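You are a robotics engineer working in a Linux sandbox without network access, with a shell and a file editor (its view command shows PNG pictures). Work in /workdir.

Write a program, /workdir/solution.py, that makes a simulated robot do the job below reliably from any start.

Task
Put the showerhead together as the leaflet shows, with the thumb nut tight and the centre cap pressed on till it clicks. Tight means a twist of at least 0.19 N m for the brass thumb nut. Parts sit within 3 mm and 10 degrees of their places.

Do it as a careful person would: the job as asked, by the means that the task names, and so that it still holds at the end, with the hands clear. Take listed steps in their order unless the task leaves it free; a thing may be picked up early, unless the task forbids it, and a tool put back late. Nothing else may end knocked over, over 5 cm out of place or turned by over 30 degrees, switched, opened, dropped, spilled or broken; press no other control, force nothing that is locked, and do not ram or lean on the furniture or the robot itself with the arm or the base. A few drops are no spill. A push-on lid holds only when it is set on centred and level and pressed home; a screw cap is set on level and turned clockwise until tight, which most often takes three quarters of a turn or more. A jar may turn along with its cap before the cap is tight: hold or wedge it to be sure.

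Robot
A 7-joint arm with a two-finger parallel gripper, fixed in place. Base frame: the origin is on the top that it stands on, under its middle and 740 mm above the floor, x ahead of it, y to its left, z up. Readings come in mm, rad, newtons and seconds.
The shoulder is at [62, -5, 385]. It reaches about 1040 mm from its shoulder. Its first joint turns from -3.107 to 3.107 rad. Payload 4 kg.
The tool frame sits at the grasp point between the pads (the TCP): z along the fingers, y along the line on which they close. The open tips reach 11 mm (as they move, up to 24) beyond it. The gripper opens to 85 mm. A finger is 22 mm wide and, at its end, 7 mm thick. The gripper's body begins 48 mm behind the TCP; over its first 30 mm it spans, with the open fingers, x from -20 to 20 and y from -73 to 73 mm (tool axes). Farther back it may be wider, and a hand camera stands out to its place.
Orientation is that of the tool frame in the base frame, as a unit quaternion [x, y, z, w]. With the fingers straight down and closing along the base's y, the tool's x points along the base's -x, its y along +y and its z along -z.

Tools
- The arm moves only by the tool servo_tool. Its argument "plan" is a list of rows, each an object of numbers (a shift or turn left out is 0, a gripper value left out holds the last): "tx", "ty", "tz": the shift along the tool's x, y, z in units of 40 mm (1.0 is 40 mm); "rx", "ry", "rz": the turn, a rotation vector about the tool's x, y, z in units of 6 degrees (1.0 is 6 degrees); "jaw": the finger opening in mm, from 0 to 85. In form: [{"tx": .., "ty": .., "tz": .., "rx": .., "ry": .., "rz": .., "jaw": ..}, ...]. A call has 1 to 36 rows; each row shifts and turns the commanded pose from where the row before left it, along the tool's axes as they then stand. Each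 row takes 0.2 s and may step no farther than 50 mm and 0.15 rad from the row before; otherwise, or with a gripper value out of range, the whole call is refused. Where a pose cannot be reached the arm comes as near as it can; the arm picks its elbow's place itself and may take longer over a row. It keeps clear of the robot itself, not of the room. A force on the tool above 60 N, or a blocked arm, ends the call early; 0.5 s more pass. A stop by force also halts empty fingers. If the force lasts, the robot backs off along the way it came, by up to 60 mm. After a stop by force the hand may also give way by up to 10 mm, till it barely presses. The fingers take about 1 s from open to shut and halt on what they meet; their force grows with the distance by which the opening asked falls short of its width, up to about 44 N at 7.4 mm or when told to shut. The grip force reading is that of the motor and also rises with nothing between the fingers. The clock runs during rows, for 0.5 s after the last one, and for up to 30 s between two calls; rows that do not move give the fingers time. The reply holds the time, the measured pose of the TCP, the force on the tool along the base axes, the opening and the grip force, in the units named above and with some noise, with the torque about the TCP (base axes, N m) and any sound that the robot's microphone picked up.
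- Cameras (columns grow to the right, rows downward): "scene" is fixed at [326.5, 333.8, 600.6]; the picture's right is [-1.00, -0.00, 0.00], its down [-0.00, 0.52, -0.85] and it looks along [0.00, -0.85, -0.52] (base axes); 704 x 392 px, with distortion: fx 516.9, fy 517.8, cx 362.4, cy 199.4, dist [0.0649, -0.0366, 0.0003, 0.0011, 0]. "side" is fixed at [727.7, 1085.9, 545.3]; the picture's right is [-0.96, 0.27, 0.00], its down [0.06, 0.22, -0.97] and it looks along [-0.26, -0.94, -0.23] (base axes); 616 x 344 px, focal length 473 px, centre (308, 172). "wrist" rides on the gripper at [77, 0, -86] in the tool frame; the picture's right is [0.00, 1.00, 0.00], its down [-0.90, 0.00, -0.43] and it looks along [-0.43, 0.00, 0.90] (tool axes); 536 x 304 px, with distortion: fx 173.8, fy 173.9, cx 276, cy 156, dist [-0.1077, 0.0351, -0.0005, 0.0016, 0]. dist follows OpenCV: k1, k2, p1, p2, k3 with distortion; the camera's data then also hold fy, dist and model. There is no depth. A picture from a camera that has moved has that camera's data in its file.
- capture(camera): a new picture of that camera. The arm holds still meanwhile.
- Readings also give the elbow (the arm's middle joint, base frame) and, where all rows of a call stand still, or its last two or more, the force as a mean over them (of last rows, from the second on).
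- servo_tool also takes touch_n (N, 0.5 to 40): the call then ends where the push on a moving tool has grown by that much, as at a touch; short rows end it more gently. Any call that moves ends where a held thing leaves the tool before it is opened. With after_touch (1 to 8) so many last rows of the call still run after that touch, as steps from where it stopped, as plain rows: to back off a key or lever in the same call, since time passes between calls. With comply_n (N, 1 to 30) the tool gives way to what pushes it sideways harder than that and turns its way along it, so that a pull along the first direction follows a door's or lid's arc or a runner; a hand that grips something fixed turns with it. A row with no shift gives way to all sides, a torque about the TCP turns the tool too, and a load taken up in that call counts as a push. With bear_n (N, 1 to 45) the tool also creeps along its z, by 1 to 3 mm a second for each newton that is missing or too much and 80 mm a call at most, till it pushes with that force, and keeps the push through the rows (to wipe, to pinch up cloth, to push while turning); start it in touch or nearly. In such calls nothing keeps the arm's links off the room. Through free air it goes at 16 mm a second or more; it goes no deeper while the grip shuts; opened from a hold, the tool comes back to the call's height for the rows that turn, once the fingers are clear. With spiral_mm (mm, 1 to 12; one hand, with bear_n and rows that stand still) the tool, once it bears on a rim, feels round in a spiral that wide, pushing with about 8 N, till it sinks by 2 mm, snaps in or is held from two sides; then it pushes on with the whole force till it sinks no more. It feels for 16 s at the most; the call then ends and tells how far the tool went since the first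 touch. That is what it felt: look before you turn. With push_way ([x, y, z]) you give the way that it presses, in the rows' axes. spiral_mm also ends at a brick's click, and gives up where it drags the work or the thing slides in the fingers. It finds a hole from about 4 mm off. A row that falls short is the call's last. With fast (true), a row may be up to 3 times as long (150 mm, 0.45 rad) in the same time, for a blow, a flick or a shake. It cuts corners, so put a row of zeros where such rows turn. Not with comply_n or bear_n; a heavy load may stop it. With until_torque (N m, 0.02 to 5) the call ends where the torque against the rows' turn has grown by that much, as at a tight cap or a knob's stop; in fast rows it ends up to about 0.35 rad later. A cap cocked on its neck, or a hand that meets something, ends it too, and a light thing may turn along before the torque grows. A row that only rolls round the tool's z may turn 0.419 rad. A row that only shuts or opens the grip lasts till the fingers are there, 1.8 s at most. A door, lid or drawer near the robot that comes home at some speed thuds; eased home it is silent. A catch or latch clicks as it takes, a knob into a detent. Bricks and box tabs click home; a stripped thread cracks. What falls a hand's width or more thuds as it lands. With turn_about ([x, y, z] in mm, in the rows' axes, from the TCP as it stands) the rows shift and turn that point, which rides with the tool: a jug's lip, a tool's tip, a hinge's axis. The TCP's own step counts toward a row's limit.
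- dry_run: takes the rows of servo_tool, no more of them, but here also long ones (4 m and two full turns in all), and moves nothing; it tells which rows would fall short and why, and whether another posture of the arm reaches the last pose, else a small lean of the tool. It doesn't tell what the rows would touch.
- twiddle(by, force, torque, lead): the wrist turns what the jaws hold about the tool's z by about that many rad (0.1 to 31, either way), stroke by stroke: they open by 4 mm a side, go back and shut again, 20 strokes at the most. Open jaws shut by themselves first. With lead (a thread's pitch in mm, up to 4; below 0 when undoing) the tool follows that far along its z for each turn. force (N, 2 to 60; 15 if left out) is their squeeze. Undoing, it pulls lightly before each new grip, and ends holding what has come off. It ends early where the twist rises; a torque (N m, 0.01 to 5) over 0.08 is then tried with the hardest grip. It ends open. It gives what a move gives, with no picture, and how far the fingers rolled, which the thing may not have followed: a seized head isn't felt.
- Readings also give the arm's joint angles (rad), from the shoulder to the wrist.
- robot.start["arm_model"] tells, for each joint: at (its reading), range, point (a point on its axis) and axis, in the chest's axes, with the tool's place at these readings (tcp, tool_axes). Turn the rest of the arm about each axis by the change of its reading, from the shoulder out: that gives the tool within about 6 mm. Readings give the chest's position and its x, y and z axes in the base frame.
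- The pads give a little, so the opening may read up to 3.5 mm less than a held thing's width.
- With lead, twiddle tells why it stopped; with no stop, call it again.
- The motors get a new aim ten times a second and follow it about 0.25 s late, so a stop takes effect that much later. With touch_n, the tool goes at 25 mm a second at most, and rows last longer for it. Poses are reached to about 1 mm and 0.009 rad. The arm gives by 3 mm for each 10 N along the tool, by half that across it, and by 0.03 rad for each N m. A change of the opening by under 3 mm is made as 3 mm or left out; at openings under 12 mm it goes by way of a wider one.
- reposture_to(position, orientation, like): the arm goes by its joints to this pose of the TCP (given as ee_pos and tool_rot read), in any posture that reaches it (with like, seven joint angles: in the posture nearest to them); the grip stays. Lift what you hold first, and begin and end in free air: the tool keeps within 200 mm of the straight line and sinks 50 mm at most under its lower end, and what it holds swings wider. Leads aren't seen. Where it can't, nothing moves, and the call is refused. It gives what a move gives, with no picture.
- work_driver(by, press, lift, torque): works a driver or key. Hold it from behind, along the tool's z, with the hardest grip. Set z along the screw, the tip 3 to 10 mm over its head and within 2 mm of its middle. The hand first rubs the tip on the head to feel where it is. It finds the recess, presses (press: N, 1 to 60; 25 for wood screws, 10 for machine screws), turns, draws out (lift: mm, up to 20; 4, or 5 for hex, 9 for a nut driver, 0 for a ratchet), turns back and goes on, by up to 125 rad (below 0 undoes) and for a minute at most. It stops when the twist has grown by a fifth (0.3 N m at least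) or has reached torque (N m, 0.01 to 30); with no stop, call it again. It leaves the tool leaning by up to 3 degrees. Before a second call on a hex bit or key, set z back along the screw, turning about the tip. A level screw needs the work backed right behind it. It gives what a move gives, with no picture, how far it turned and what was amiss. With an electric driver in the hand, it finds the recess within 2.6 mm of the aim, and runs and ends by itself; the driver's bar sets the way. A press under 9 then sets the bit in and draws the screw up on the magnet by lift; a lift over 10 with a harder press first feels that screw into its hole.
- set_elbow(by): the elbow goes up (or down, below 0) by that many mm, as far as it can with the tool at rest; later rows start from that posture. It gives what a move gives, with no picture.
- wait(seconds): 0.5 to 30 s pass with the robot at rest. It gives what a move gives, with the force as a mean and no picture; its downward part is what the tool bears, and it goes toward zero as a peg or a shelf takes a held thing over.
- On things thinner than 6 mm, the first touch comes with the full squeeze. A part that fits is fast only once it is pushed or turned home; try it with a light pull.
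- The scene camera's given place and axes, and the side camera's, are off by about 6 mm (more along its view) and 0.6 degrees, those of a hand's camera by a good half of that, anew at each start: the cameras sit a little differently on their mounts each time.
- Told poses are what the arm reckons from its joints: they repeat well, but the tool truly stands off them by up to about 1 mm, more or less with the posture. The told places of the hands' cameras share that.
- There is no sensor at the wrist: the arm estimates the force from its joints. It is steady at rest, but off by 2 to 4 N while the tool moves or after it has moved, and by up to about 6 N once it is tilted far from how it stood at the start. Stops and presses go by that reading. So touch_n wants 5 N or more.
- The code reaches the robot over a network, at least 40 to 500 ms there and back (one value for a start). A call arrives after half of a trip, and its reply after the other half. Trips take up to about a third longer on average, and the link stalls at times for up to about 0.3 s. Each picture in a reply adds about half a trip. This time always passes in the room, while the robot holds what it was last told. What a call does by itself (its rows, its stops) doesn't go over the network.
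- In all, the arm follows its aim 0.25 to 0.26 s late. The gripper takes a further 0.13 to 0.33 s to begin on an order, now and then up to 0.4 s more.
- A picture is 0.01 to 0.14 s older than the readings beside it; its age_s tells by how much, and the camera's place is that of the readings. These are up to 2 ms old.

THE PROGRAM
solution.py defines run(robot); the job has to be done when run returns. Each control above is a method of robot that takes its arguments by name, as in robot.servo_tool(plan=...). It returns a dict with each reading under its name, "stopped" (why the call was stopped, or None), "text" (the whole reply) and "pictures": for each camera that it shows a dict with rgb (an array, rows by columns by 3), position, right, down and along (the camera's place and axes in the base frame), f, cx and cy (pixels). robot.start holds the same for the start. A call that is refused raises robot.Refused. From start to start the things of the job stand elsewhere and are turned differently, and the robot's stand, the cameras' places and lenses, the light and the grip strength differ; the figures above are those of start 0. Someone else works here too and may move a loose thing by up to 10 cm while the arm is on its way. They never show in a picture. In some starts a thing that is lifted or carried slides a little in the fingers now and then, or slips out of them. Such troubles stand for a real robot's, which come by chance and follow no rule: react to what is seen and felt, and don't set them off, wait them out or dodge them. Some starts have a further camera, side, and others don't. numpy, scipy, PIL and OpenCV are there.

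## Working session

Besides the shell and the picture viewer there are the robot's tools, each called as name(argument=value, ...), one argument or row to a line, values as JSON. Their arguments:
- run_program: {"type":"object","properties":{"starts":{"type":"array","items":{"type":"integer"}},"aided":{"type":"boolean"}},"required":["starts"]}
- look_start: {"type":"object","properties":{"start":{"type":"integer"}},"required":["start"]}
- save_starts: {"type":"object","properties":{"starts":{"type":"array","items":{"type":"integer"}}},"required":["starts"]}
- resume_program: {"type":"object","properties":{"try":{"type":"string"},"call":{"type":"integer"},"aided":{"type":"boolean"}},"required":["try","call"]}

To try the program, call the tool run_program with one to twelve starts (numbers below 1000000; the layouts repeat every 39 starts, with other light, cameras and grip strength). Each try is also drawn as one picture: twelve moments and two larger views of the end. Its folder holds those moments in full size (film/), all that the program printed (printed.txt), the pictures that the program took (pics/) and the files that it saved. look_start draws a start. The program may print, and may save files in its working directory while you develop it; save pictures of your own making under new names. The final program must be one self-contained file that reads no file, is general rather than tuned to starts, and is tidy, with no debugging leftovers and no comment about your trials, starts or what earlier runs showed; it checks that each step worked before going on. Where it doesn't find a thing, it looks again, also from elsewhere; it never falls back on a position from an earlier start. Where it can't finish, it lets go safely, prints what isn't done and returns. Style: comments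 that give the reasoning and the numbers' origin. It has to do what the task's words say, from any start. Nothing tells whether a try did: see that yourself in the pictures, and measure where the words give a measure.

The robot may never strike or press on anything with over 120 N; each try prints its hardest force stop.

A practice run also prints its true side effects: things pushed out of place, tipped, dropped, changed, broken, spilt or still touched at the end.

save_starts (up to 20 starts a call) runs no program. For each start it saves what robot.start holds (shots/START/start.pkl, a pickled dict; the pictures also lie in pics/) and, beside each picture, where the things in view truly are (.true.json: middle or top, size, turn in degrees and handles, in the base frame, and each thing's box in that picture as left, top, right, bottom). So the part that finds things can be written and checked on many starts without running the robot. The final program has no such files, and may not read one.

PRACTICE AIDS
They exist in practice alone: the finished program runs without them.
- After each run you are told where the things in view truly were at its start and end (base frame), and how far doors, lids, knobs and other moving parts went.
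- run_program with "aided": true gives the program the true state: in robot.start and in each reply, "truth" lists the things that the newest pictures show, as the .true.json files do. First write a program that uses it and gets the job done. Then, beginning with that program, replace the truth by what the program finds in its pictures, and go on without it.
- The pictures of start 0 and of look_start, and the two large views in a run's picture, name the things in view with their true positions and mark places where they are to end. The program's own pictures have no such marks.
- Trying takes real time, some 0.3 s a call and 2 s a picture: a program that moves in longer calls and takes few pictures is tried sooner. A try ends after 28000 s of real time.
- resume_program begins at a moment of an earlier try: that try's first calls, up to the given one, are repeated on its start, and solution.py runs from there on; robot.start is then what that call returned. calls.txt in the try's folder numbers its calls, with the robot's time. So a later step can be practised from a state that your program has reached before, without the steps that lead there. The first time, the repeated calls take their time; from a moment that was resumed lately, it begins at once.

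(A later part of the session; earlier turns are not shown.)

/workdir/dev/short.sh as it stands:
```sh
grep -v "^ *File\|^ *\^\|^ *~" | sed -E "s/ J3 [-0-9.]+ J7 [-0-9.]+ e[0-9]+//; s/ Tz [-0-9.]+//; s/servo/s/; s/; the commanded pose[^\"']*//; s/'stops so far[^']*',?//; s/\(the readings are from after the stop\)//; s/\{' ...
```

run_program(
  starts=[239,242,245,254,255,259,252,257,175,190,183,229],
)

```text
start 239: the program ran to its end; ended at 832 s after 392 calls; force stops 0; side effects: none; picture: runs/091_start239/film.png
truly, at the start (base frame, mm): green flow limiter middle [535.0, -560.0, 10.0], turned -165.0 degrees; black seal middle [411.0, -623.0, 20.0], turned 133.0 degrees; orange rotor middle [167.0, -621.0, 5.0], turned -103.0 degrees; white spray chamber middle [362.0, -283.0, 11.0], turned 63.0 degrees; blue nozzle mat middle [464.0, -680.0, 25.0], turned 153.0 degrees; chrome face plate middle [517.0, -737.0, 22.0], turned 118.0 degrees; brass thumb nut middle [240.0, -351.0, 5.0], turned 77.0 degrees; white centre cap middle [418.0, -415.0, 7.0], turned 20.0 degrees
truly, at the end (base frame, mm): green flow limiter middle [303.0, -463.0, 41.0], turned -105.0 degrees; black seal middle [318.0, -459.0, 39.0], turned -127.0 degrees; orange rotor middle [318.0, -460.0, 55.0], turned 144.0 degrees; white spray chamber middle [319.0, -460.0, 53.0], turned 47.0 degrees; blue nozzle mat middle [318.0, -459.0, 68.0], turned 95.0 degrees; chrome face plate middle [318.0, -459.0, 70.0], turned 93.0 degrees; brass thumb nut middle [318.0, -459.0, 77.0], turned 55.0 degrees; white centre cap middle [318.0, -459.0, 90.0], turned -15.0 degrees; oak peg board middle [464.0, -680.0, 13.0], turned 133.0 degrees; leaflet middle [11.0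, -684.0, 133.0], turned 139.0 degrees
The showerhead is put together.

start 242: the program ran to its end; ended at 659 s after 326 calls; force stops 0; side effects: none; picture: runs/091_start242/film.png
truly, at the start (base frame, mm): green flow limiter middle [344.0, -662.0, 10.0], turned -36.0 degrees; black seal middle [402.0, -555.0, 20.0], turned 143.0 degrees; orange rotor middle [562.0, -543.0, 5.0], turned 6.0 degrees; white spray chamber middle [332.0, -306.0, 11.0], turned 96.0 degrees; blue nozzle mat middle [464.0, -602.0, 25.0], turned 163.0 degrees; chrome face plate middle [526.0, -649.0, 22.0], turned 128.0 degrees; brass thumb nut middle [132.0, -384.0, 5.0], turned 64.0 degrees; white centre cap middle [87.0, -361.0, 7.0], turned -70.0 degrees; kitchen roll middle [-325.0, -325.0, 115.0], turned 135.0 degrees; leaflet middle [204.0, -725.0, 133.0], turned 137.0 degrees
truly, at the end (base frame, mm): black seal middle [353.0, -425.0, 39.0], turned 159.0 degrees; orange rotor middle [354.0, -424.0, 55.0], turned -14.0 degrees; white spray chamber middle [354.0, -424.0, 53.0], turned 75.0 degrees; blue nozzle mat middle [354.0, -424.0, 68.0], turned -173.0 degrees; chrome face plate middle [354.0, -424.0, 70.0], turned 99.0 degrees; brass thumb nut middle [354.0, -424.0, 77.0], turned -29.0 degrees; white centre cap middle [354.0, -424.0, 90.0], turned -40.0 degrees; oak peg board middle [464.0, -602.0, 13.0], turned 143.0 degrees; leaflet middle [204.0, -725.0, 133.0], turned 137.0 degrees
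The showerhead is put together.

start 245: the program ran to its end; ended at 774 s after 371 calls; force stops 0; side effects: none; picture: runs/091_start245/film.png
truly, at the start (base frame, mm): green flow limiter middle [217.0, -375.0, 10.0], turned -140.0 degrees; black seal middle [197.0, -603.0, 20.0], turned 167.0 degrees; orange rotor middle [356.0, -460.0, 5.0], turned 174.0 degrees; white spray chamber middle [-1.0, -268.0, 11.0], turned 157.0 degrees; blue nozzle mat middle [273.0, -621.0, 25.0], turned -173.0 degrees; chrome face plate middle [349.0, -638.0, 22.0], turned 152.0 degrees; brass thumb nut middle [91.0, -541.0, 5.0], turned 50.0 degrees; white centre cap middle [122.0, -329.0, 7.0], turned -68.0 degrees; leaflet middle [5.0, -732.0, 133.0], turned 143.0 degrees; oak peg board middle [273.0, -621.0, 13.0], turned 167.0 degrees
truly, at the end (base frame, mm): green flow limiter middle [126.0, -427.0, 41.0], turned 54.0 degrees; black seal middle [142.0, -424.0, 39.0], turned -85.0 degrees; orange rotor middle [142.0, -424.0, 55.0], turned 149.0 degrees; white spray chamber middle [141.0, -425.0, 53.0], turned 178.0 degrees; blue nozzle mat middle [142.0, -424.0, 68.0], turned -176.0 degrees; chrome face plate middle [142.0, -424.0, 70.0], turned 3.0 degrees; brass thumb nut middle [142.0, -424.0, 77.0], turned 103.0 degrees; white centre cap middle [142.0, -424.0, 90.0], turned -125.0 degrees; oak peg board middle [272.0, -621.0, 13.0], turned 167.0 degrees; leaflet middle [5.0, -732.0, 133.0], turned 143.0 degrees
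The showerhead is put together.

start 254: the program ran to its end; ended at 596 s after 330 calls; force stops 0; side effects: none; picture: runs/091_start254/film.png
truly, at the start (base frame, mm): green flow limiter middle [345.0, -421.0, 10.0], turned 96.0 degrees; black seal middle [214.0, -580.0, 20.0], turned 120.0 degrees; orange rotor middle [107.0, -539.0, 5.0], turned -95.0 degrees; white spray chamber middle [88.0, -333.0, 11.0], turned -102.0 degrees; blue nozzle mat middle [253.0, -647.0, 25.0], turned 140.0 degrees; chrome face plate middle [293.0, -715.0, 22.0], turned 105.0 degrees; brass thumb nut middle [271.0, -309.0, 5.0], turned 37.0 degrees; white centre cap middle [-4.0, -247.0, 7.0], turned 69.0 degrees
truly, at the end (base frame, mm): green flow limiter middle [197.0, -428.0, 41.0], turned -18.0 degrees; black seal middle [212.0, -424.0, 39.0], turned -125.0 degrees; orange rotor middle [212.0, -424.0, 55.0], turned -85.0 degrees; white spray chamber middle [212.0, -425.0, 53.0], turned -38.0 degrees; blue nozzle mat middle [212.0, -424.0, 68.0], turned -172.0 degrees; chrome face plate middle [213.0, -424.0, 70.0], turned 98.0 degrees; brass thumb nut middle [212.0, -424.0, 77.0], turned -2.0 degrees; white centre cap middle [212.0, -424.0, 90.0], turned 100.0 degrees; oak peg board middle [253.0, -648.0, 13.0], turned 120.0 degrees; leaflet middle [-15.0, -718.0, 133.0], turned 142.0 degrees
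The showerhead is put together.

start 255: the program ran to its end; ended at 669 s after 333 calls; force stops 0; side effects: none; picture: runs/091_start255/film.png
truly, at the start (base frame, mm): green flow limiter middle [553.0, 26.0, 10.0], turned 73.0 degrees; black seal middle [571.0, -82.0, 20.0], turned -170.0 degrees; orange rotor middle [504.0, -256.0, 5.0], turned 64.0 degrees; white spray chamber middle [223.0, -127.0, 11.0], turned -177.0 degrees; blue nozzle mat middle [647.0, -69.0, 25.0], turned -150.0 degrees; chrome face plate middle [724.0, -55.0, 22.0], turned 175.0 degrees; brass thumb nut middle [205.0, -230.0, 5.0], turned 116.0 degrees; white centre cap middle [369.0, -18.0, 7.0], turned 160.0 degrees; oak peg board middle [647.0, -69.0, 13.0], turned -170.0 degrees
truly, at the end (base frame, mm): green flow limiter middle [441.0, -113.0, 41.0], turned -53.0 degrees; black seal middle [450.0, -100.0, 39.0], turned -76.0 degrees; orange rotor middle [450.0, -100.0, 55.0], turned 39.0 degrees; white spray chamber middle [450.0, -100.0, 53.0], turned -154.0 degrees; blue nozzle mat middle [450.0, -100.0, 68.0], turned -130.0 degrees; chrome face plate middle [450.0, -100.0, 70.0], turned 140.0 degrees; brass thumb nut middle [450.0, -100.0, 77.0], turned 130.0 degrees; white centre cap middle [450.0, -100.0, 90.0], turned 149.0 degrees; oak peg board middle [647.0, -69.0, 13.0], turned -170.0 degrees; leaflet middle [506.0, -432.0, 133.0], turned -175.0 degrees
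The showerhead is put together.

start 259: the program ran to its end; ended at 611 s after 352 calls; force stops 0; side effects: none; picture: runs/091_start259/film.png
truly, at the start (base frame, mm): green flow limiter middle [277.0, -797.0, 10.0], turned -149.0 degrees; black seal middle [297.0, -614.0, 20.0], turned 143.0 degrees; orange rotor middle [351.0, -394.0, 5.0], turned 178.0 degrees; white spray chamber middle [198.0, -321.0, 11.0], turned -46.0 degrees; blue nozzle mat middle [359.0, -661.0, 25.0], turned 163.0 degrees; chrome face plate middle [421.0, -709.0, 22.0], turned 128.0 degrees; brass thumb nut middle [43.0, -427.0, 5.0], turned -56.0 degrees; white centre cap middle [-20.0, -439.0, 7.0], turned -150.0 degrees; leaflet middle [-1.0, -759.0, 133.0], turned 125.0 degrees
truly, at the end (base frame, mm): black seal middle [212.0, -495.0, 39.0], turned -88.0 degrees; orange rotor middle [213.0, -495.0, 55.0], turned 158.0 degrees; white spray chamber middle [213.0, -495.0, 53.0], turned -57.0 degrees; blue nozzle mat middle [212.0, -495.0, 68.0], turned -173.0 degrees; chrome face plate middle [212.0, -495.0, 70.0], turned 100.0 degrees; brass thumb nut middle [212.0, -495.0, 77.0], turned -53.0 degrees; white centre cap middle [212.0, -495.0, 90.0], turned -120.0 degrees; oak peg board middle [359.0, -661.0, 13.0], turned 143.0 degrees; leaflet middle [-1.0, -759.0, 133.0], turned 125.0 degrees
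The showerhead is put together.

start 252: the program ran to its end; ended at 732 s after 433 calls; force stops 0; side effects: none; picture: runs/091_start252/film.png
truly, at the start (base frame, mm): green flow limiter middle [342.0, -446.0, 10.0], turned 2.0 degrees; black seal middle [166.0, -660.0, 20.0], turned 145.0 degrees; orange rotor middle [275.0, -500.0, 5.0], turned 61.0 degrees; white spray chamber middle [125.0, -391.0, 11.0], turned -141.0 degrees; blue nozzle mat middle [229.0, -704.0, 25.0], turned 165.0 degrees; chrome face plate middle [293.0, -749.0, 22.0], turned 130.0 degrees; brass thumb nut middle [117.0, -296.0, 5.0], turned 122.0 degrees; white centre cap middle [-20.0, -451.0, 7.0], turned 171.0 degrees; oak peg board middle [229.0, -704.0, 13.0], turned 145.0 degrees
truly, at the end (base frame, mm): green flow limiter middle [162.0, -533.0, 41.0], turned -107.0 degrees; black seal middle [177.0, -530.0, 39.0], turned 166.0 degrees; orange rotor middle [177.0, -531.0, 55.0], turned -4.0 degrees; white spray chamber middle [177.0, -530.0, 53.0], turned -151.0 degrees; blue nozzle mat middle [177.0, -530.0, 68.0], turned -175.0 degrees; chrome face plate middle [177.0, -530.0, 70.0], turned 95.0 degrees; brass thumb nut middle [177.0, -530.0, 77.0], turned 83.0 degrees; white centre cap middle [177.0, -530.0, 90.0], turned -155.0 degrees; oak peg board middle [229.0, -704.0, 13.0], turned 145.0 degrees; leaflet middle [69.0, -857.0, 133.0], turned 146.0 degrees
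The showerhead is put together.

start 257: the program ran to its end; ended at 600 s after 423 calls; force stops 0; side effects: none; picture: runs/091_start257/film.png
truly, at the start (base frame, mm): green flow limiter middle [301.0, -552.0, 10.0], turned -47.0 degrees; black seal middle [391.0, -587.0, 20.0], turned 150.0 degrees; orange rotor middle [349.0, -277.0, 5.0], turned 45.0 degrees; white spray chamber middle [190.0, -222.0, 11.0], turned -159.0 degrees; blue nozzle mat middle [459.0, -625.0, 25.0], turned 170.0 degrees; chrome face plate middle [526.0, -664.0, 22.0], turned 135.0 degrees; brass thumb nut middle [230.0, -289.0, 5.0], turned 107.0 degrees; white centre cap middle [177.0, -311.0, 7.0], turned -29.0 degrees; leaflet middle [86.0, -619.0, 133.0], turned 147.0 degrees
truly, at the end (base frame, mm): green flow limiter middle [338.0, -428.0, 41.0], turned 157.0 degrees; black seal middle [-65.0, -149.0, 4.0], turned -141.0 degrees; orange rotor middle [349.0, -277.0, 5.0], turned 45.0 degrees; white spray chamber middle [190.0, -222.0, 11.0], turned -159.0 degrees; blue nozzle mat middle [457.0, -624.0, 25.0], turned 170.0 degrees; chrome face plate middle [525.0, -663.0, 22.0], turned 135.0 degrees; brass thumb nut middle [230.0, -289.0, 5.0], turned 107.0 degrees; white centre cap middle [177.0, -311.0, 7.0], turned -29.0 degrees; kitchen roll middle [-325.0, -325.0, 115.0], turned 135.0 degrees
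Stopped: the seal could not be fitted. Not fitted: seal, rotor, spray chamber, nozzle mat, face plate, thumb nut, centre cap.
The hand could not be withdrawn.

start 175: the program ran to its end; ended at 701 s after 375 calls; force stops 0; side effects: none; picture: runs/091_start175/film.png
truly, at the start (base frame, mm): green flow limiter middle [544.0, -431.0, 10.0], turned 114.0 degrees; black seal middle [265.0, -551.0, 20.0], turned 165.0 degrees; orange rotor middle [560.0, -612.0, 5.0], turned 64.0 degrees; white spray chamber middle [333.0, -243.0, 11.0], turned 19.0 degrees; blue nozzle mat middle [340.0, -571.0, 25.0], turned -175.0 degrees; chrome face plate middle [416.0, -591.0, 22.0], turned 150.0 degrees; brass thumb nut middle [211.0, -256.0, 5.0], turned 81.0 degrees; white centre cap middle [243.0, -442.0, 7.0], turned -173.0 degrees; oak peg board middle [340.0, -571.0, 13.0], turned 165.0 degrees; leaflet middle [6.0, -579.0, 133.0], turned 125.0 degrees
truly, at the end (base frame, mm): green flow limiter middle [268.0, -356.0, 41.0], turned -114.0 degrees; black seal middle [283.0, -354.0, 39.0], turned -116.0 degrees; orange rotor middle [283.0, -353.0, 55.0], turned 54.0 degrees; white spray chamber middle [283.0, -353.0, 53.0], turned 0.0 degrees; blue nozzle mat middle [283.0, -353.0, 68.0], turned -176.0 degrees; chrome face plate middle [283.0, -354.0, 70.0], turned -173.0 degrees; brass thumb nut middle [283.0, -353.0, 77.0], turned 21.0 degrees; white centre cap middle [283.0, -353.0, 90.0], turned -160.0 degrees; oak peg board middle [340.0, -571.0, 13.0], turned 165.0 degrees; leaflet middle [6.0, -579.0, 133.0], turned 125.0 degrees
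The showerhead is put together.

start 190: the program ran to its end; ended at 593 s after 320 calls; force stops 0; side effects: none; picture: runs/091_start190/film.png
truly, at the start (base frame, mm): green flow limiter middle [522.0, 255.0, 10.0], turned -128.0 degrees; black seal middle [583.0, 115.0, 20.0], turned 153.0 degrees; orange rotor middle [850.0, 85.0, 5.0], turned 95.0 degrees; white spray chamber middle [348.0, 210.0, 11.0], turned 172.0 degrees; blue nozzle mat middle [653.0, 80.0, 25.0], turned 173.0 degrees; chrome face plate middle [723.0, 45.0, 22.0], turned 138.0 degrees; brass thumb nut middle [408.0, 326.0, 5.0], turned -139.0 degrees; white centre cap middle [280.0, 122.0, 7.0], turned 98.0 degrees; leaflet middle [411.0, -176.0, 133.0], turned -170.0 degrees
truly, at the end (base frame, mm): green flow limiter middle [441.0, 137.0, 41.0], turned 100.0 degrees; black seal middle [450.0, 150.0, 39.0], turned 178.0 degrees; orange rotor middle [450.0, 150.0, 55.0], turned 126.0 degrees; white spray chamber middle [450.0, 150.0, 53.0], turned 171.0 degrees; blue nozzle mat middle [450.0, 150.0, 68.0], turned 141.0 degrees; chrome face plate middle [450.0, 150.0, 70.0], turned 141.0 degrees; brass thumb nut middle [450.0, 150.0, 77.0], turned 161.0 degrees; white centre cap middle [450.0, 150.0, 90.0], turned 94.0 degrees; leaflet middle [411.0, -176.0, 133.0], turned -170.0 degrees; oak peg board middle [653.0, 80.0, 13.0], turned 153.0 degrees
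The showerhead is put together.

start 183: the program ran to its end; ended at 614 s after 352 calls; force stops 0; side effects: none; picture: runs/091_start183/film.png
truly, at the start (base frame, mm): green flow limiter middle [120.0, -337.0, 10.0], turned 174.0 degrees; black seal middle [369.0, -517.0, 20.0], turned 112.0 degrees; orange rotor middle [263.0, -230.0, 5.0], turned 169.0 degrees; white spray chamber middle [147.0, -241.0, 11.0], turned 170.0 degrees; blue nozzle mat middle [399.0, -589.0, 25.0], turned 132.0 degrees; chrome face plate middle [429.0, -661.0, 22.0], turned 97.0 degrees; brass thumb nut middle [296.0, -164.0, 5.0], turned -143.0 degrees; white centre cap middle [3.0, -249.0, 7.0], turned 161.0 degrees; leaflet middle [-43.0, -562.0, 133.0], turned 143.0 degrees
truly, at the end (base frame, mm): green flow limiter middle [232.0, -392.0, 41.0], turned -157.0 degrees; black seal middle [248.0, -388.0, 39.0], turned 151.0 degrees; orange rotor middle [248.0, -389.0, 55.0], turned 163.0 degrees; white spray chamber middle [248.0, -389.0, 53.0], turned 174.0 degrees; blue nozzle mat middle [248.0, -389.0, 68.0], turned 100.0 degrees; chrome face plate middle [248.0, -389.0, 70.0], turned 99.0 degrees; brass thumb nut middle [248.0, -389.0, 77.0], turned 158.0 degrees; white centre cap middle [248.0, -389.0, 90.0], turned -161.0 degrees; leaflet middle [-43.0, -562.0, 133.0], turned 143.0 degrees; oak peg board middle [399.0, -589.0, 13.0], turned 112.0 degrees
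The showerhead is put together.

start 229: the program ran to its end; ended at 589 s after 337 calls; force stops 0; side effects: none; picture: runs/091_start229/film.png
truly, at the start (base frame, mm): green flow limiter middle [522.0, 255.0, 10.0], turned -128.0 degrees; black seal middle [583.0, 115.0, 20.0], turned 153.0 degrees; orange rotor middle [850.0, 85.0, 5.0], turned 95.0 degrees; white spray chamber middle [348.0, 210.0, 11.0], turned 172.0 degrees; blue nozzle mat middle [653.0, 80.0, 25.0], turned 173.0 degrees; chrome face plate middle [723.0, 45.0, 22.0], turned 138.0 degrees; brass thumb nut middle [408.0, 326.0, 5.0], turned -139.0 degrees; white centre cap middle [280.0, 122.0, 7.0], turned 98.0 degrees; leaflet middle [411.0, -176.0, 133.0], turned -170.0 degrees; oak peg board middle [653.0, 80.0, 13.0], turned 153.0 degrees
truly, at the end (base frame, mm): black seal middle [450.0, 150.0, 39.0], turned 178.0 degrees; orange rotor middle [450.0, 151.0, 55.0], turned 110.0 degrees; white spray chamber middle [450.0, 150.0, 53.0], turned 166.0 degrees; blue nozzle mat middle [450.0, 150.0, 68.0], turned 145.0 degrees; chrome face plate middle [450.0, 150.0, 70.0], turned 142.0 degrees; brass thumb nut middle [450.0, 150.0, 77.0], turned 166.0 degrees; white centre cap middle [450.0, 150.0, 90.0], turned 88.0 degrees; leaflet middle [411.0, -176.0, 133.0], turned -170.0 degrees; oak peg board middle [653.0, 80.0, 13.0], turned 153.0 degrees
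The showerhead is put together.
```

```bash
cd /workdir; wc -l src/*.py; cat runs/091_start257/printed.txt | tail -20; grep -n -i "seal" runs/091_start257/log.txt | sh dev/short.sh 130 | head -80
```

```text
  112 src/p1_view.py
  176 src/p2_find.py
  107 src/p3_fit.py
  198 src/p3b_models.py
  218 src/p4_arm.py
  194 src/p5_plan.py
  569 src/p6_job.py
 1574 total
Stopped: the seal could not be fitted. Not fitted: seal, rotor, spray chamber, nozzle mat, face plate, thumb nut, centre cap.
The hand could not be withdrawn.
72:> fit seal 
78: > fetch seal 
79: > locate seal 
88: > close_in seal [ 391. -588. 21.6] 
101: > grip seal [ 390.69 -588.42 16. ] P([ 390.69 -588.42 41. ],-80,0) 
121: > feel_top seal 10.00 
133: > centre_seal view 
134: > off_seat seal view 
135: > newcomer seal view 
140: ! centre_seal Miss('the seal is not round the post')
142: > off_seat seal view 
143: > newcomer seal view 
147: > clear_body seal view 
148: > newcomer seal view 
152: > fetch seal 
153: > locate seal 
157: > close_in seal [ 373.69 -567.92 5.6 ] 
165: > set_right seal [ 373.69 -569.42 4. ] None [view,view] 
169: > grip seal [ 373.69 -569.42 0. ] P([ 376.3 -570.81 25.01],61,0) {'clear': 60.0}
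175: ! grip Miss('the seal sits askew in the fingers')
176: ! set_right Miss('the seal sits askew in the fingers')
177: ! fetch Miss('the seal sits askew in the fingers')
189: > off_seat seal view 
190: > newcomer seal view 
195: > clear_body seal view 
196: > newcomer seal view 
200: > fetch seal 
201: > locate seal 
205: > close_in seal [ -63.1 -151.27 5.6 ] 
223: > off_seat seal view 
224: > newcomer seal view 
229: > clear_body seal view 
230: > newcomer seal view 
234: > fetch seal 
235: > locate seal 
241: > close_in seal [ -65.62 -150.42 5.6 ] 
259: > clear_body seal view 
260: > newcomer seal view 
265: > fetch seal 
266: > locate seal 
270: > close_in seal [ -65.56 -150.44 5.6 ] 
288: > off_seat seal view 
289: > newcomer seal view 
294: > clear_body seal view 
295: > newcomer seal view 
299: > fetch seal 
300: > locate seal 
304: > close_in seal [ -67.05 -150.53 5.6 ] 
322: > off_seat seal view 
323: > newcomer seal view 
328: > clear_body seal view 
329: > newcomer seal view 
333: > fetch seal 
334: > locate seal 
338: > close_in seal [ -65.57 -150.64 5.6 ] 
356: > off_seat seal view 
357: > newcomer seal view 
362: > clear_body seal view 
363: > newcomer seal view 
367: > fetch seal 
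368: > locate seal 
372: > close_in seal [ -65.69 -150.7 5.6 ] 
390: > clear_body seal view 
391: > newcomer seal view 
398: > fetch seal 
399: > locate seal 
403: > close_in seal [ -65.6 -150.56 5.6 ] 
421: > off_seat seal view 
422: > newcomer seal view 
427: > clear_body seal view 
428: > newcomer seal view 
432: > fetch seal 
433: > locate seal 
437: > close_in seal [ -65.63 -150.46 5.6 ] 
455: > off_seat seal view 
456: > newcomer seal view 
461: > clear_body seal view 
462: > newcomer seal view 
466: > fetch seal 
467: > locate seal 
```

View /workdir/runs/091_start257/film.png

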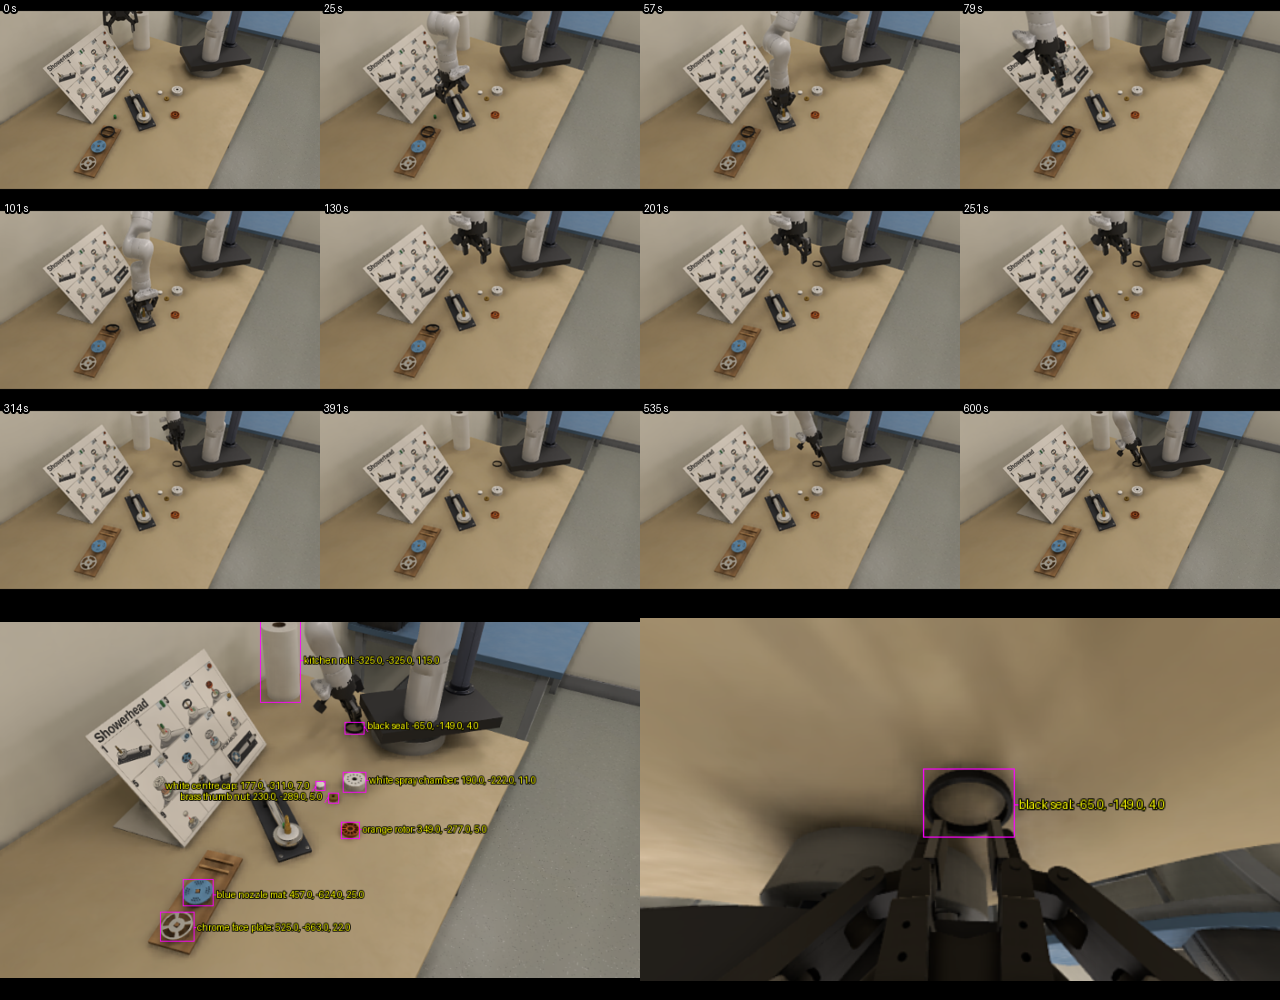

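```bash
cd /workdir; sed -n 100,260p runs/091_start257/log.txt | sh dev/short.sh 150; tail -30 runs/091_start257/log.txt | sh dev/short.sh 170
```

```text
 < fit_part Fit([ 390.76 -588.33 16. ],0.83,0.22)
 > grip seal [ 390.69 -588.42 16. ] P([ 390.69 -588.42 41. ],-80,0) 
 #49 t85 s1 [ 390.21 -589.26 71.5 ] F [ 1. 0.2 -1. ] w 23.5 g 0.1 
 #50 t88 s7 [ 390.01 -587.76 40.7 ] F [-0.1 -0.8 1. ] w 23.5 g 0.1 T8 
 #51 t90 s3 [ 389.81 -587.86 40.8 ] F [-0.3 -0.9 0.8] w 37.9 g 0.1 
 #52 t91 s3 [ 389.81 -587.76 56. ] F [ 0.6 -1.1 -2.7] w 37.9 g 0.0 T25 foot 31.2
 > bring 
 < placing_yaw 6.46
 #53 t92 s3 [ 389.91 -587.86 122.7 ] F [ 1.1 -0.4 -0.7] w 37.9 g 0.1 
 #54 t96 s13 [ 352.61 -425.76 123.2 ] F [ 1.8 -0.5 -1.5] w 37.2 g 0.0 
 > lower 
 < placing_yaw 6.46
 > feel_down [ 353.66 -426.06 35. ] 6.46 
 #55 t97 s1 [ 352.71 -425.86 122.9 ] F [ 1.6 -0.4 -1.6] w 37.2 g 0.0 
 #56 t101 s18 [ 353.21 -425.86 63.2 ] F [ 1.2 -0.2 1.6] w 37.2 g 0.1 T8 ["stopped in row 18: touch's line, as far along as the tool got"] foot 38.4
 < feel_down 3.40
 > release 
 #57 t102 s1 [ 353.01 -425.96 64.2 ] F [ 1.3 -0.6 0.1] w 37.2 g 0.0 
 #58 t104 s3 [ 353.11 -425.96 64.2 ] F [ 1.4 -0.7 0.2] w 26.4 g 0.1 
 #59 t105 s3 [ 353.01 -426.16 79.7 ] F [-0.7 -0.9 -1.7] w 26.4 g 0.1 
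 #60 t106 s2 [ 353.31 -425.56 130. ] F [ 1.2 -1. -1.9] w 26.4 g 0.1 
 > feel_top seal 10.00 
 > hover [ 353.66 -426.06 43. ] 45 47.00 
 #61 t108 s7 [ 353.71 -426.06 130. ] F [ 1.8 -0.6 -0.2] w 47.3 g 0.0 
 < hover P([ 353.66 -426.06 64.71],55,0)
 #62 t113 s20 [ 353.91 -426.06 61.1 ] F [ 0.8 0.4 -0.6] w 47.3 g 0.0 T10 ["stopped in row 20: touch's line, as far along as the tool got"] 
 #63 t114 s3 [ 353.61 -426.46 135. ] F [ 0.7 0.1 -1.6] w 47.3 g 0.0 
 > hover [ 353.66 -426.06 43. ] -45 47.00 
 #64 t118 s13 [ 353.41 -426.16 129.1 ] F [ 1.4 0.5 -1.9] w 47.3 g 0.1 
 < hover P([ 353.66 -426.06 64.71],-35,0)
 #65 t122 s20 [ 354.11 -426.46 60.3 ] F [0.4 0. 2.2] w 47.5 g 0.6 T10 ["stopped in row 20: touch's line, as far along as the tool got"] 
 #66 t124 s3 [ 354.01 -426.06 135.3 ] F [ 0.9 0.1 -1.5] w 47.3 g 0.2 
 < feel_top -4.32
 > centre_seal view 
 > off_seat seal view 
 > newcomer seal view 
 #67 t126 s6 [ 353.71 -425.96 309.9 ] F [ 1.1 -0.6 -2.3] w 47.3 g 0.0 
 #68 t127 s3 [ 310.31 -362.96 309.7 ] F [ 1.6 -0.5 -1. ] w 85.2 g 0.1 
 #69 shot15 wrist 
 < off_seat inf
 ! centre_seal Miss('the seal is not round the post')
 > put_down 
 > off_seat seal view 
 > newcomer seal view 
 #70 t128 s1 [ 310.2 -362.87 309.2 ] F [ 1.5 -0.5 -1. ] w 85.2 g 0.1 
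 #71 shot16 wrist 
 < off_seat inf
 > clear_body seal view 
 > newcomer seal view 
 #72 t130 s1 [ 310.1 -363.09 310.6 ] F [ 1.5 0.5 -1.5] w 85.2 g 0.0 
 #73 shot17 wrist 
 < clear_body True
 > fetch seal 
 > locate seal 
 #74 t132 s7 [ 392.63 -591.4 309.4 ] F [ 0.2 1.2 -1.5] w 85.2 g 0.0 
 #75 shot18 wrist 
 < spot [[0.85,[ 373.69 -567.92 5.6 ]]]
 > close_in seal [ 373.69 -567.92 5.6 ] 
 #76 t134 s5 [ 335.64 -500.39 151. ] F [ 1.2 0.7 -1.4] w 85.2 g 0.1 
 #77 shot19 wrist 
 < spot [[0.94,[ 373.69 -569.42 5.6 ]]]
 < close_in [view,0.94,[ 373.69 -569.42 5.6 ]]
 < fit_part Fit([ 372.92 -569.75 0. ],0.51,0.52)
 < fit_part Fit([ 374.81 -569.61 16. ],0.53,0.36)
 < locate [[ 373.69 -569.42 4. ],None,[view,view]]
 > set_right seal [ 373.69 -569.42 4. ] None [view,view] 
 < choose_grip P([ 376.3 -570.81 25.01],61,0)
 #78 t139 s17 [ 376.78 -570.39 150.3 ] F [-1.8 1.1 -1.2] w 24.0 g 0.1 
 #79 t140 s1 [ 376.38 -570.39 115.5 ] F [ 0.3 -0.1 -1.5] w 24.0 g 0.1 
 > grip seal [ 373.69 -569.42 0. ] P([ 376.3 -570.81 25.01],61,0) {'clear': 60.0}
 #80 t142 s3 [ 375.78 -570.59 85. ] F [ 0.3 -0.3 -0.3] w 24.0 g 0.0 
 #81 t145 s12 [ 376.18 -571.49 39.2 ] F [ 0. -0.1 -0.2] w 23.5 g 0.1 T8 ["stopped in row 12: touch's line, as far along as the tool got"] 
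 #82 t146 s1 [ 376.48 -571.29 39.2 ] F [ 0.4 -0.2 0. ] w 23.5 g 0.0 
 #83 t152 s3 [ 375.98 -570.89 39.1 ] F [ 0.5 0. -1.1] w 35.5 g 0.0 
 #84 t153 s3 [ 375.38 -570.49 54. ] F [ 0.5 0. -1.8] w 35.5 g 0.2 T25 foot 14.9
 ! grip Miss('the seal sits askew in the fingers')
 ! set_right Miss('the seal sits askew in the fingers')
 ! fetch Miss('the seal sits askew in the fingers')
 > put_down 
 > set_down [ -70. -310. 0.] -0.48 140.00 
 #85 t154 s3 [ 375.48 -571.09 139.7 ] F [ 1.4 -0.6 -0.6] w 35.5 g 0.1 
 #86 t159 s21 [ -70.32 -309.69 140.2 ] F [ 2.4 -2.1 -1.2] w 35.5 g 0.0 
 #87 t166 s32 [ -70.32 -309.59 23.7 ] F [ 0.5 0.1 -0.3] w 40.1 g 0.1 T6 ["stopped in row 32: touch's line, as far along as the tool got"] foot -15.4
 > release 
 #88 t167 s1 [ -70.22 -309.49 25.2 ] F [ 0.8 -0.2 -1.6] w 37.2 g 0.0 
 #89 t169 s3 [ -69.92 -308.69 26.3 ] F [0.8 1.9 1.1] w 25.9 g 0.1 
 #90 t170 s3 [ -69.82 -309.39 40.8 ] F [ 0.8 -0.5 -2.4] w 25.7 g 0.1 
 #91 t172 s3 [ -69.82 -309.69 130.7 ] F [ 0.6 -0.2 -1. ] w 25.9 g 0.1 
 #92 t173 s1 [ -69.72 -309.69 150.2 ] F [ 0.6 -0.2 -1.6] w 25.7 g 0.2 
 > off_seat seal view 
 > newcomer seal view 
 #93 t174 s6 [ -69.52 -309.99 310. ] F [ 0.1 0.4 -1.6] w 25.9 g 0.1 
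 #94 t177 s10 [ 310.48 -362.49 308.9 ] F [ 0.1 0.5 -1.6] w 85.2 g 0.1 ['heard: thud'] 
 #95 shot20 wrist 
 < off_seat inf
 > clear_body seal view 
 > newcomer seal view 
 #96 t178 s1 [ 309.68 -363.23 310.2 ] F [ 0.5 -0.4 -2.3] w 85.2 g 0.0 
 #97 shot21 wrist 
 < clear_body True
 > fetch seal 
 > locate seal 
 #98 t182 s10 [ -81.02 -336.32 309.7 ] F [ 0.9 0.9 -1.2] w 85.2 g 0.1 
 #99 shot22 wrist 
 < spot [[0.48,[ -63.1 -151.27 5.6 ]]]
 > close_in seal [ -63.1 -151.27 5.6 ] 
 #100 t186 s7 [ -43.61 -127.22 150.2 ] F [ 0.3 -0.4 -1. ] w 85.2 g 0.1 
 #101 shot23 wrist 
 < spot [[0.89,[ -66.1 -149.77 5.6 ]]]
 < close_in [view,0.89,[ -66.1 -149.77 5.6 ]]
 < fit_part Fit([ -65.12 -149.92 -0. ],0.95,0.26)
 < locate [[ -65.12 -149.92 4. ],[0. 0. 1.],[view,view]]
 < choose_grip P([ -68.35 -151.1 25.95],-160,-16)
 #102 t188 s5 [ -68.63 -150.42 149.7 ] F [ 1.1 -0.1 -1.6] w 24.5 g 0.1 
 #103 t189 s2 [ -69.03 -151.22 125.5 ] F [ 0.9 -0.5 -0.3] w 24.5 g 0.1 ["out of reach, approached as far as the arm can: row 1 (row 1: the arm would m
 #104 t190 s2 [ -69.03 -151.22 125.7 ] F [ 1. -0.4 -0.5] w 24.5 g 0.1 
 #105 t191 s2 [ -68.93 -151.22 125.7 ] F [ 1. -0.3 -0.5] w 24.5 g 0.1 ["out of reach, approached as far as the arm can: row 1 (row 1: the arm would me
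 #106 t192 s2 [ -68.93 -151.22 125.7 ] F [ 0.9 -0.3 -0.6] w 24.5 g 0.0 
 #107 t193 s2 [ -68.93 -151.22 125.7 ] F [ 1. -0.4 -0.3] w 24.5 g 0.0 ["out of reach, approached as far as the arm can: row 1 (row 1: the arm would me
 #108 t194 s2 [ -68.93 -151.22 125.7 ] F [ 0.9 -0.4 -0.4] w 24.5 g 0.1 
 #109 t195 s1 [ -67.83 -150.52 150.4 ] F [ 0.3 -0.6 -1.2] w 24.5 g 0.0 
 ! fetch Miss('the arm does not reach its pose')
 > put_down 
 > off_seat seal view 
 > newcomer seal view 
 #110 t197 s6 [ -68.03 -150.02 309.8 ] F [ 0.8 0.2 -2. ] w 24.5 g 0.0 
 #111 t201 s15 [ 310.57 -362.02 310.7 ] F [-0.2 0.5 -1.3] w 85.2 g 0.0 
 #112 shot24 wrist 
 < off_seat inf
 > clear_body seal view 
 > newcomer seal view 
 #113 t203 s1 [ 310.27 -362.02 311.1 ] F [ 0.5 -1.4 -1.4] w 85.2 g 0.1 
 #114 shot25 wrist 
 < clear_body True
 > fetch seal 
 > locate seal 
 #115 t207 s11 [ -83.2 -173.52 308. ] F [ 0.7 0.6 -2. ] w 85.2 g 0.1 
 #116 t209 s2 [ -82.7 -172.12 308.2 ] F [ 0.9 -0.1 -1.6] w 85.2 g 0.0 
 #117 t210 s1 [ -83.9 -171.12 310.1 ] F [ 1. 0.2 -2.1] w 85.2 g 0.1 
 #118 shot26 wrist 
 < spot [[0.44,[ -65.62 -150.42 5.6 ]]]
 > close_in seal [ -65.62 -150.42 5.6 ] 
 #119 t212 s5 [ -45. -125.53 149.4 ] F [ 0.1 -0.1 -1.9] w 85.2 g 0.1 
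 #120 shot27 wrist 
 < spot [[0.90,[ -65.62 -150.42 5.6 ]]]
 < close_in [view,0.90,[ -65.62 -150.42 5.6 ]]
 < fit_part Fit([ -65.06 -149.94 -0.01],0.96,0.24)
 < locate [[ -65.06 -149.94 3.99],[0. 0. 1.],[view,view]]
 < choose_grip P([ -69.22 -148.82 26.29],165,-24)
 #121 t215 s9 [ -69.3 -148.42 150.5 ] F [ 1. 0. -2.8] w 24.5 g 0.0 
 #122 t216 s2 [ -69.2 -148.92 129. ] F [ 0.6 -0.7 0.1] w 24.5 g 0.0 ["out of reach, approached as far as the arm can: row 1 (row 1: the arm would meet
 #123 t217 s2 [ -69.3 -148.92 129.2 ] F [ 0.3 -0.6 0.1] w 24.5 g 0.1 
 #124 t218 s2 [ -69.3 -148.92 129.1 ] F [ 0.3 -0.6 0.2] w 24.5 g 0.0 ["out of reach, approached as far as the arm can: row 1 (row 1: the arm would mee
 #125 t219 s2 [ -69.3 -148.92 129.2 ] F [ 0.4 -0.4 0. ] w 24.5 g 0.0 
 #126 t220 s2 [ -69.3 -148.92 129.2 ] F [ 0.3 -0.6 0. ] w 24.5 g 0.1 ["out of reach, approached as far as the arm can: row 1 (row 1: the arm would mee
 #127 t221 s2 [ -69.3 -148.92 129.2 ] F [ 0.3 -0.6 0.1] w 24.5 g 0.0 
 #128 t222 s1 [ -69.2 -147.92 150.1 ] F [-0.3 -0.6 -2.2] w 24.5 g 0.0 
 ! fetch Miss('the arm does not reach its pose')
 > put_down 
 > clear_body seal view 
 > newcomer seal view 
#395 t570 s2 [ -63.95 -152.32 42. ] F [0.6 0.4 1.3] w 25.9 g 0.1 
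#396 t571 s4 [ -63.75 -152.02 81. ] F [ 2.1 -0.8 -1.7] w 25.9 g 0.1 ["out of reach, approached as far as the arm can: row 2 (row 2: the arm would meet the robot's body; s
#397 t572 s2 [ -63.75 -152.12 80.8 ] F [ 2. -0.8 -1.7] w 25.9 g 0.1 
#398 t573 s3 [ -63.75 -152.22 80.8 ] F [ 2. -0.8 -1.6] w 25.9 g 0.1 ["out of reach, approached as far as the arm can: row 1 (row 1: the arm would meet the robot's body; s
#399 t574 s2 [ -63.75 -152.12 80.8 ] F [ 2.1 -0.8 -1.5] w 25.9 g 0.1 
#400 t575 s3 [ -63.75 -152.12 80.8 ] F [ 2. -0.8 -1.6] w 25.9 g 0.1 ["out of reach, approached as far as the arm can: row 1 (row 1: the arm would meet the robot's body; s
#401 t576 s2 [ -63.75 -152.12 80.8 ] F [ 2. -0.8 -1.6] w 25.9 g 0.0 
#402 t577 s2 [ -64.45 -152.42 42.1 ] F [ 1.5 -0.4 -0.4] w 25.9 g 0.0 
#403 t578 s4 [ -64.05 -152.02 82. ] F [ 1.1 -0.4 -2. ] w 25.9 g 0.0 ["out of reach, approached as far as the arm can: row 2 (row 2: the arm would meet the robot's body; s
#404 t579 s2 [ -64.05 -152.12 81.7 ] F [ 1. -0.5 -2. ] w 25.9 g 0.1 
#405 t580 s3 [ -64.05 -152.12 81.8 ] F [ 1. -0.5 -1.9] w 25.9 g 0.2 ["out of reach, approached as far as the arm can: row 1 (row 1: the arm would meet the robot's body; s
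#406 t581 s2 [ -64.05 -152.12 81.8 ] F [ 1. -0.4 -1.9] w 25.9 g 0.0 
#407 t582 s3 [ -64.05 -152.12 81.8 ] F [ 1.1 -0.3 -2. ] w 25.9 g 0.0 ["out of reach, approached as far as the arm can: row 1 (row 1: the arm would meet the robot's body; 
#408 t583 s2 [ -64.05 -152.12 81.8 ] F [ 0.9 -0.3 -2. ] w 25.9 g 0.0 
#409 t584 s2 [ -64.75 -152.52 41.1 ] F [0.5 0.6 0.5] w 25.9 g 0.0 
#410 t586 s4 [ -65.05 -152.42 81.7 ] F [ 1.3 -0.3 -2.1] w 25.9 g 0.0 ["out of reach, approached as far as the arm can: row 2 (row 2: the arm would meet the robot's body; 
#411 t587 s2 [ -65.05 -152.42 81.3 ] F [ 1.5 -0.2 -1.9] w 25.9 g 0.0 
#412 t588 s3 [ -65.05 -152.42 81.4 ] F [ 1.5 -0.3 -1.9] w 25.9 g 0.1 ["out of reach, approached as far as the arm can: row 1 (row 1: the arm would meet the robot's body; 
#413 t589 s2 [ -65.05 -152.42 81.4 ] F [ 1.3 -0.4 -2. ] w 25.9 g 0.1 
#414 t590 s3 [ -65.05 -152.42 81.4 ] F [ 1.5 -0.5 -1.9] w 25.9 g 0.0 ["out of reach, approached as far as the arm can: row 1 (row 1: the arm would meet the robot's body; 
#415 t591 s2 [ -65.05 -152.42 81.4 ] F [ 1.4 -0.2 -1.9] w 25.9 g 0.1 
#416 t592 s2 [ -64.75 -152.22 41. ] F [1.4 0. 0.7] w 25.9 g 0.0 
#417 t593 s4 [ -64.95 -152.22 80.6 ] F [ 0.7 0. -2.7] w 25.9 g 0.1 ["out of reach, approached as far as the arm can: row 2 (row 2: the arm would meet the robot's body; sh
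#418 t594 s2 [ -64.85 -152.12 80.7 ] F [ 1.1 -0.2 -2.2] w 25.9 g 0.0 
#419 t595 s3 [ -64.85 -152.12 80.7 ] F [ 1. 0. -2.2] w 25.9 g 0.1 ["out of reach, approached as far as the arm can: row 1 (row 1: the arm would meet the robot's body; sho
#420 t596 s2 [ -64.85 -152.02 80.7 ] F [ 1. -0.2 -2.3] w 25.9 g 0.0 
#421 t597 s3 [ -64.85 -152.12 80.7 ] F [ 1.1 -0.2 -2.1] w 25.9 g 0.0 ["out of reach, approached as far as the arm can: row 1 (row 1: the arm would meet the robot's body; 
#422 t598 s2 [ -64.85 -152.02 80.7 ] F [ 1.1 -0.1 -2.1] w 25.9 g 0.1 
#423 t599 s2 [ -64.25 -152.72 40.9 ] F [ 0.4 -0.2 0.3] w 25.9 g 0.0 
END [ 353.66 -426.06 0. ] 3.315628987939857 [ 1.69 3.32 1.26 -0. 0. 0. ] [ 76.86 0. -85.7 ] [ 0.15 -1.02 0. ]
```

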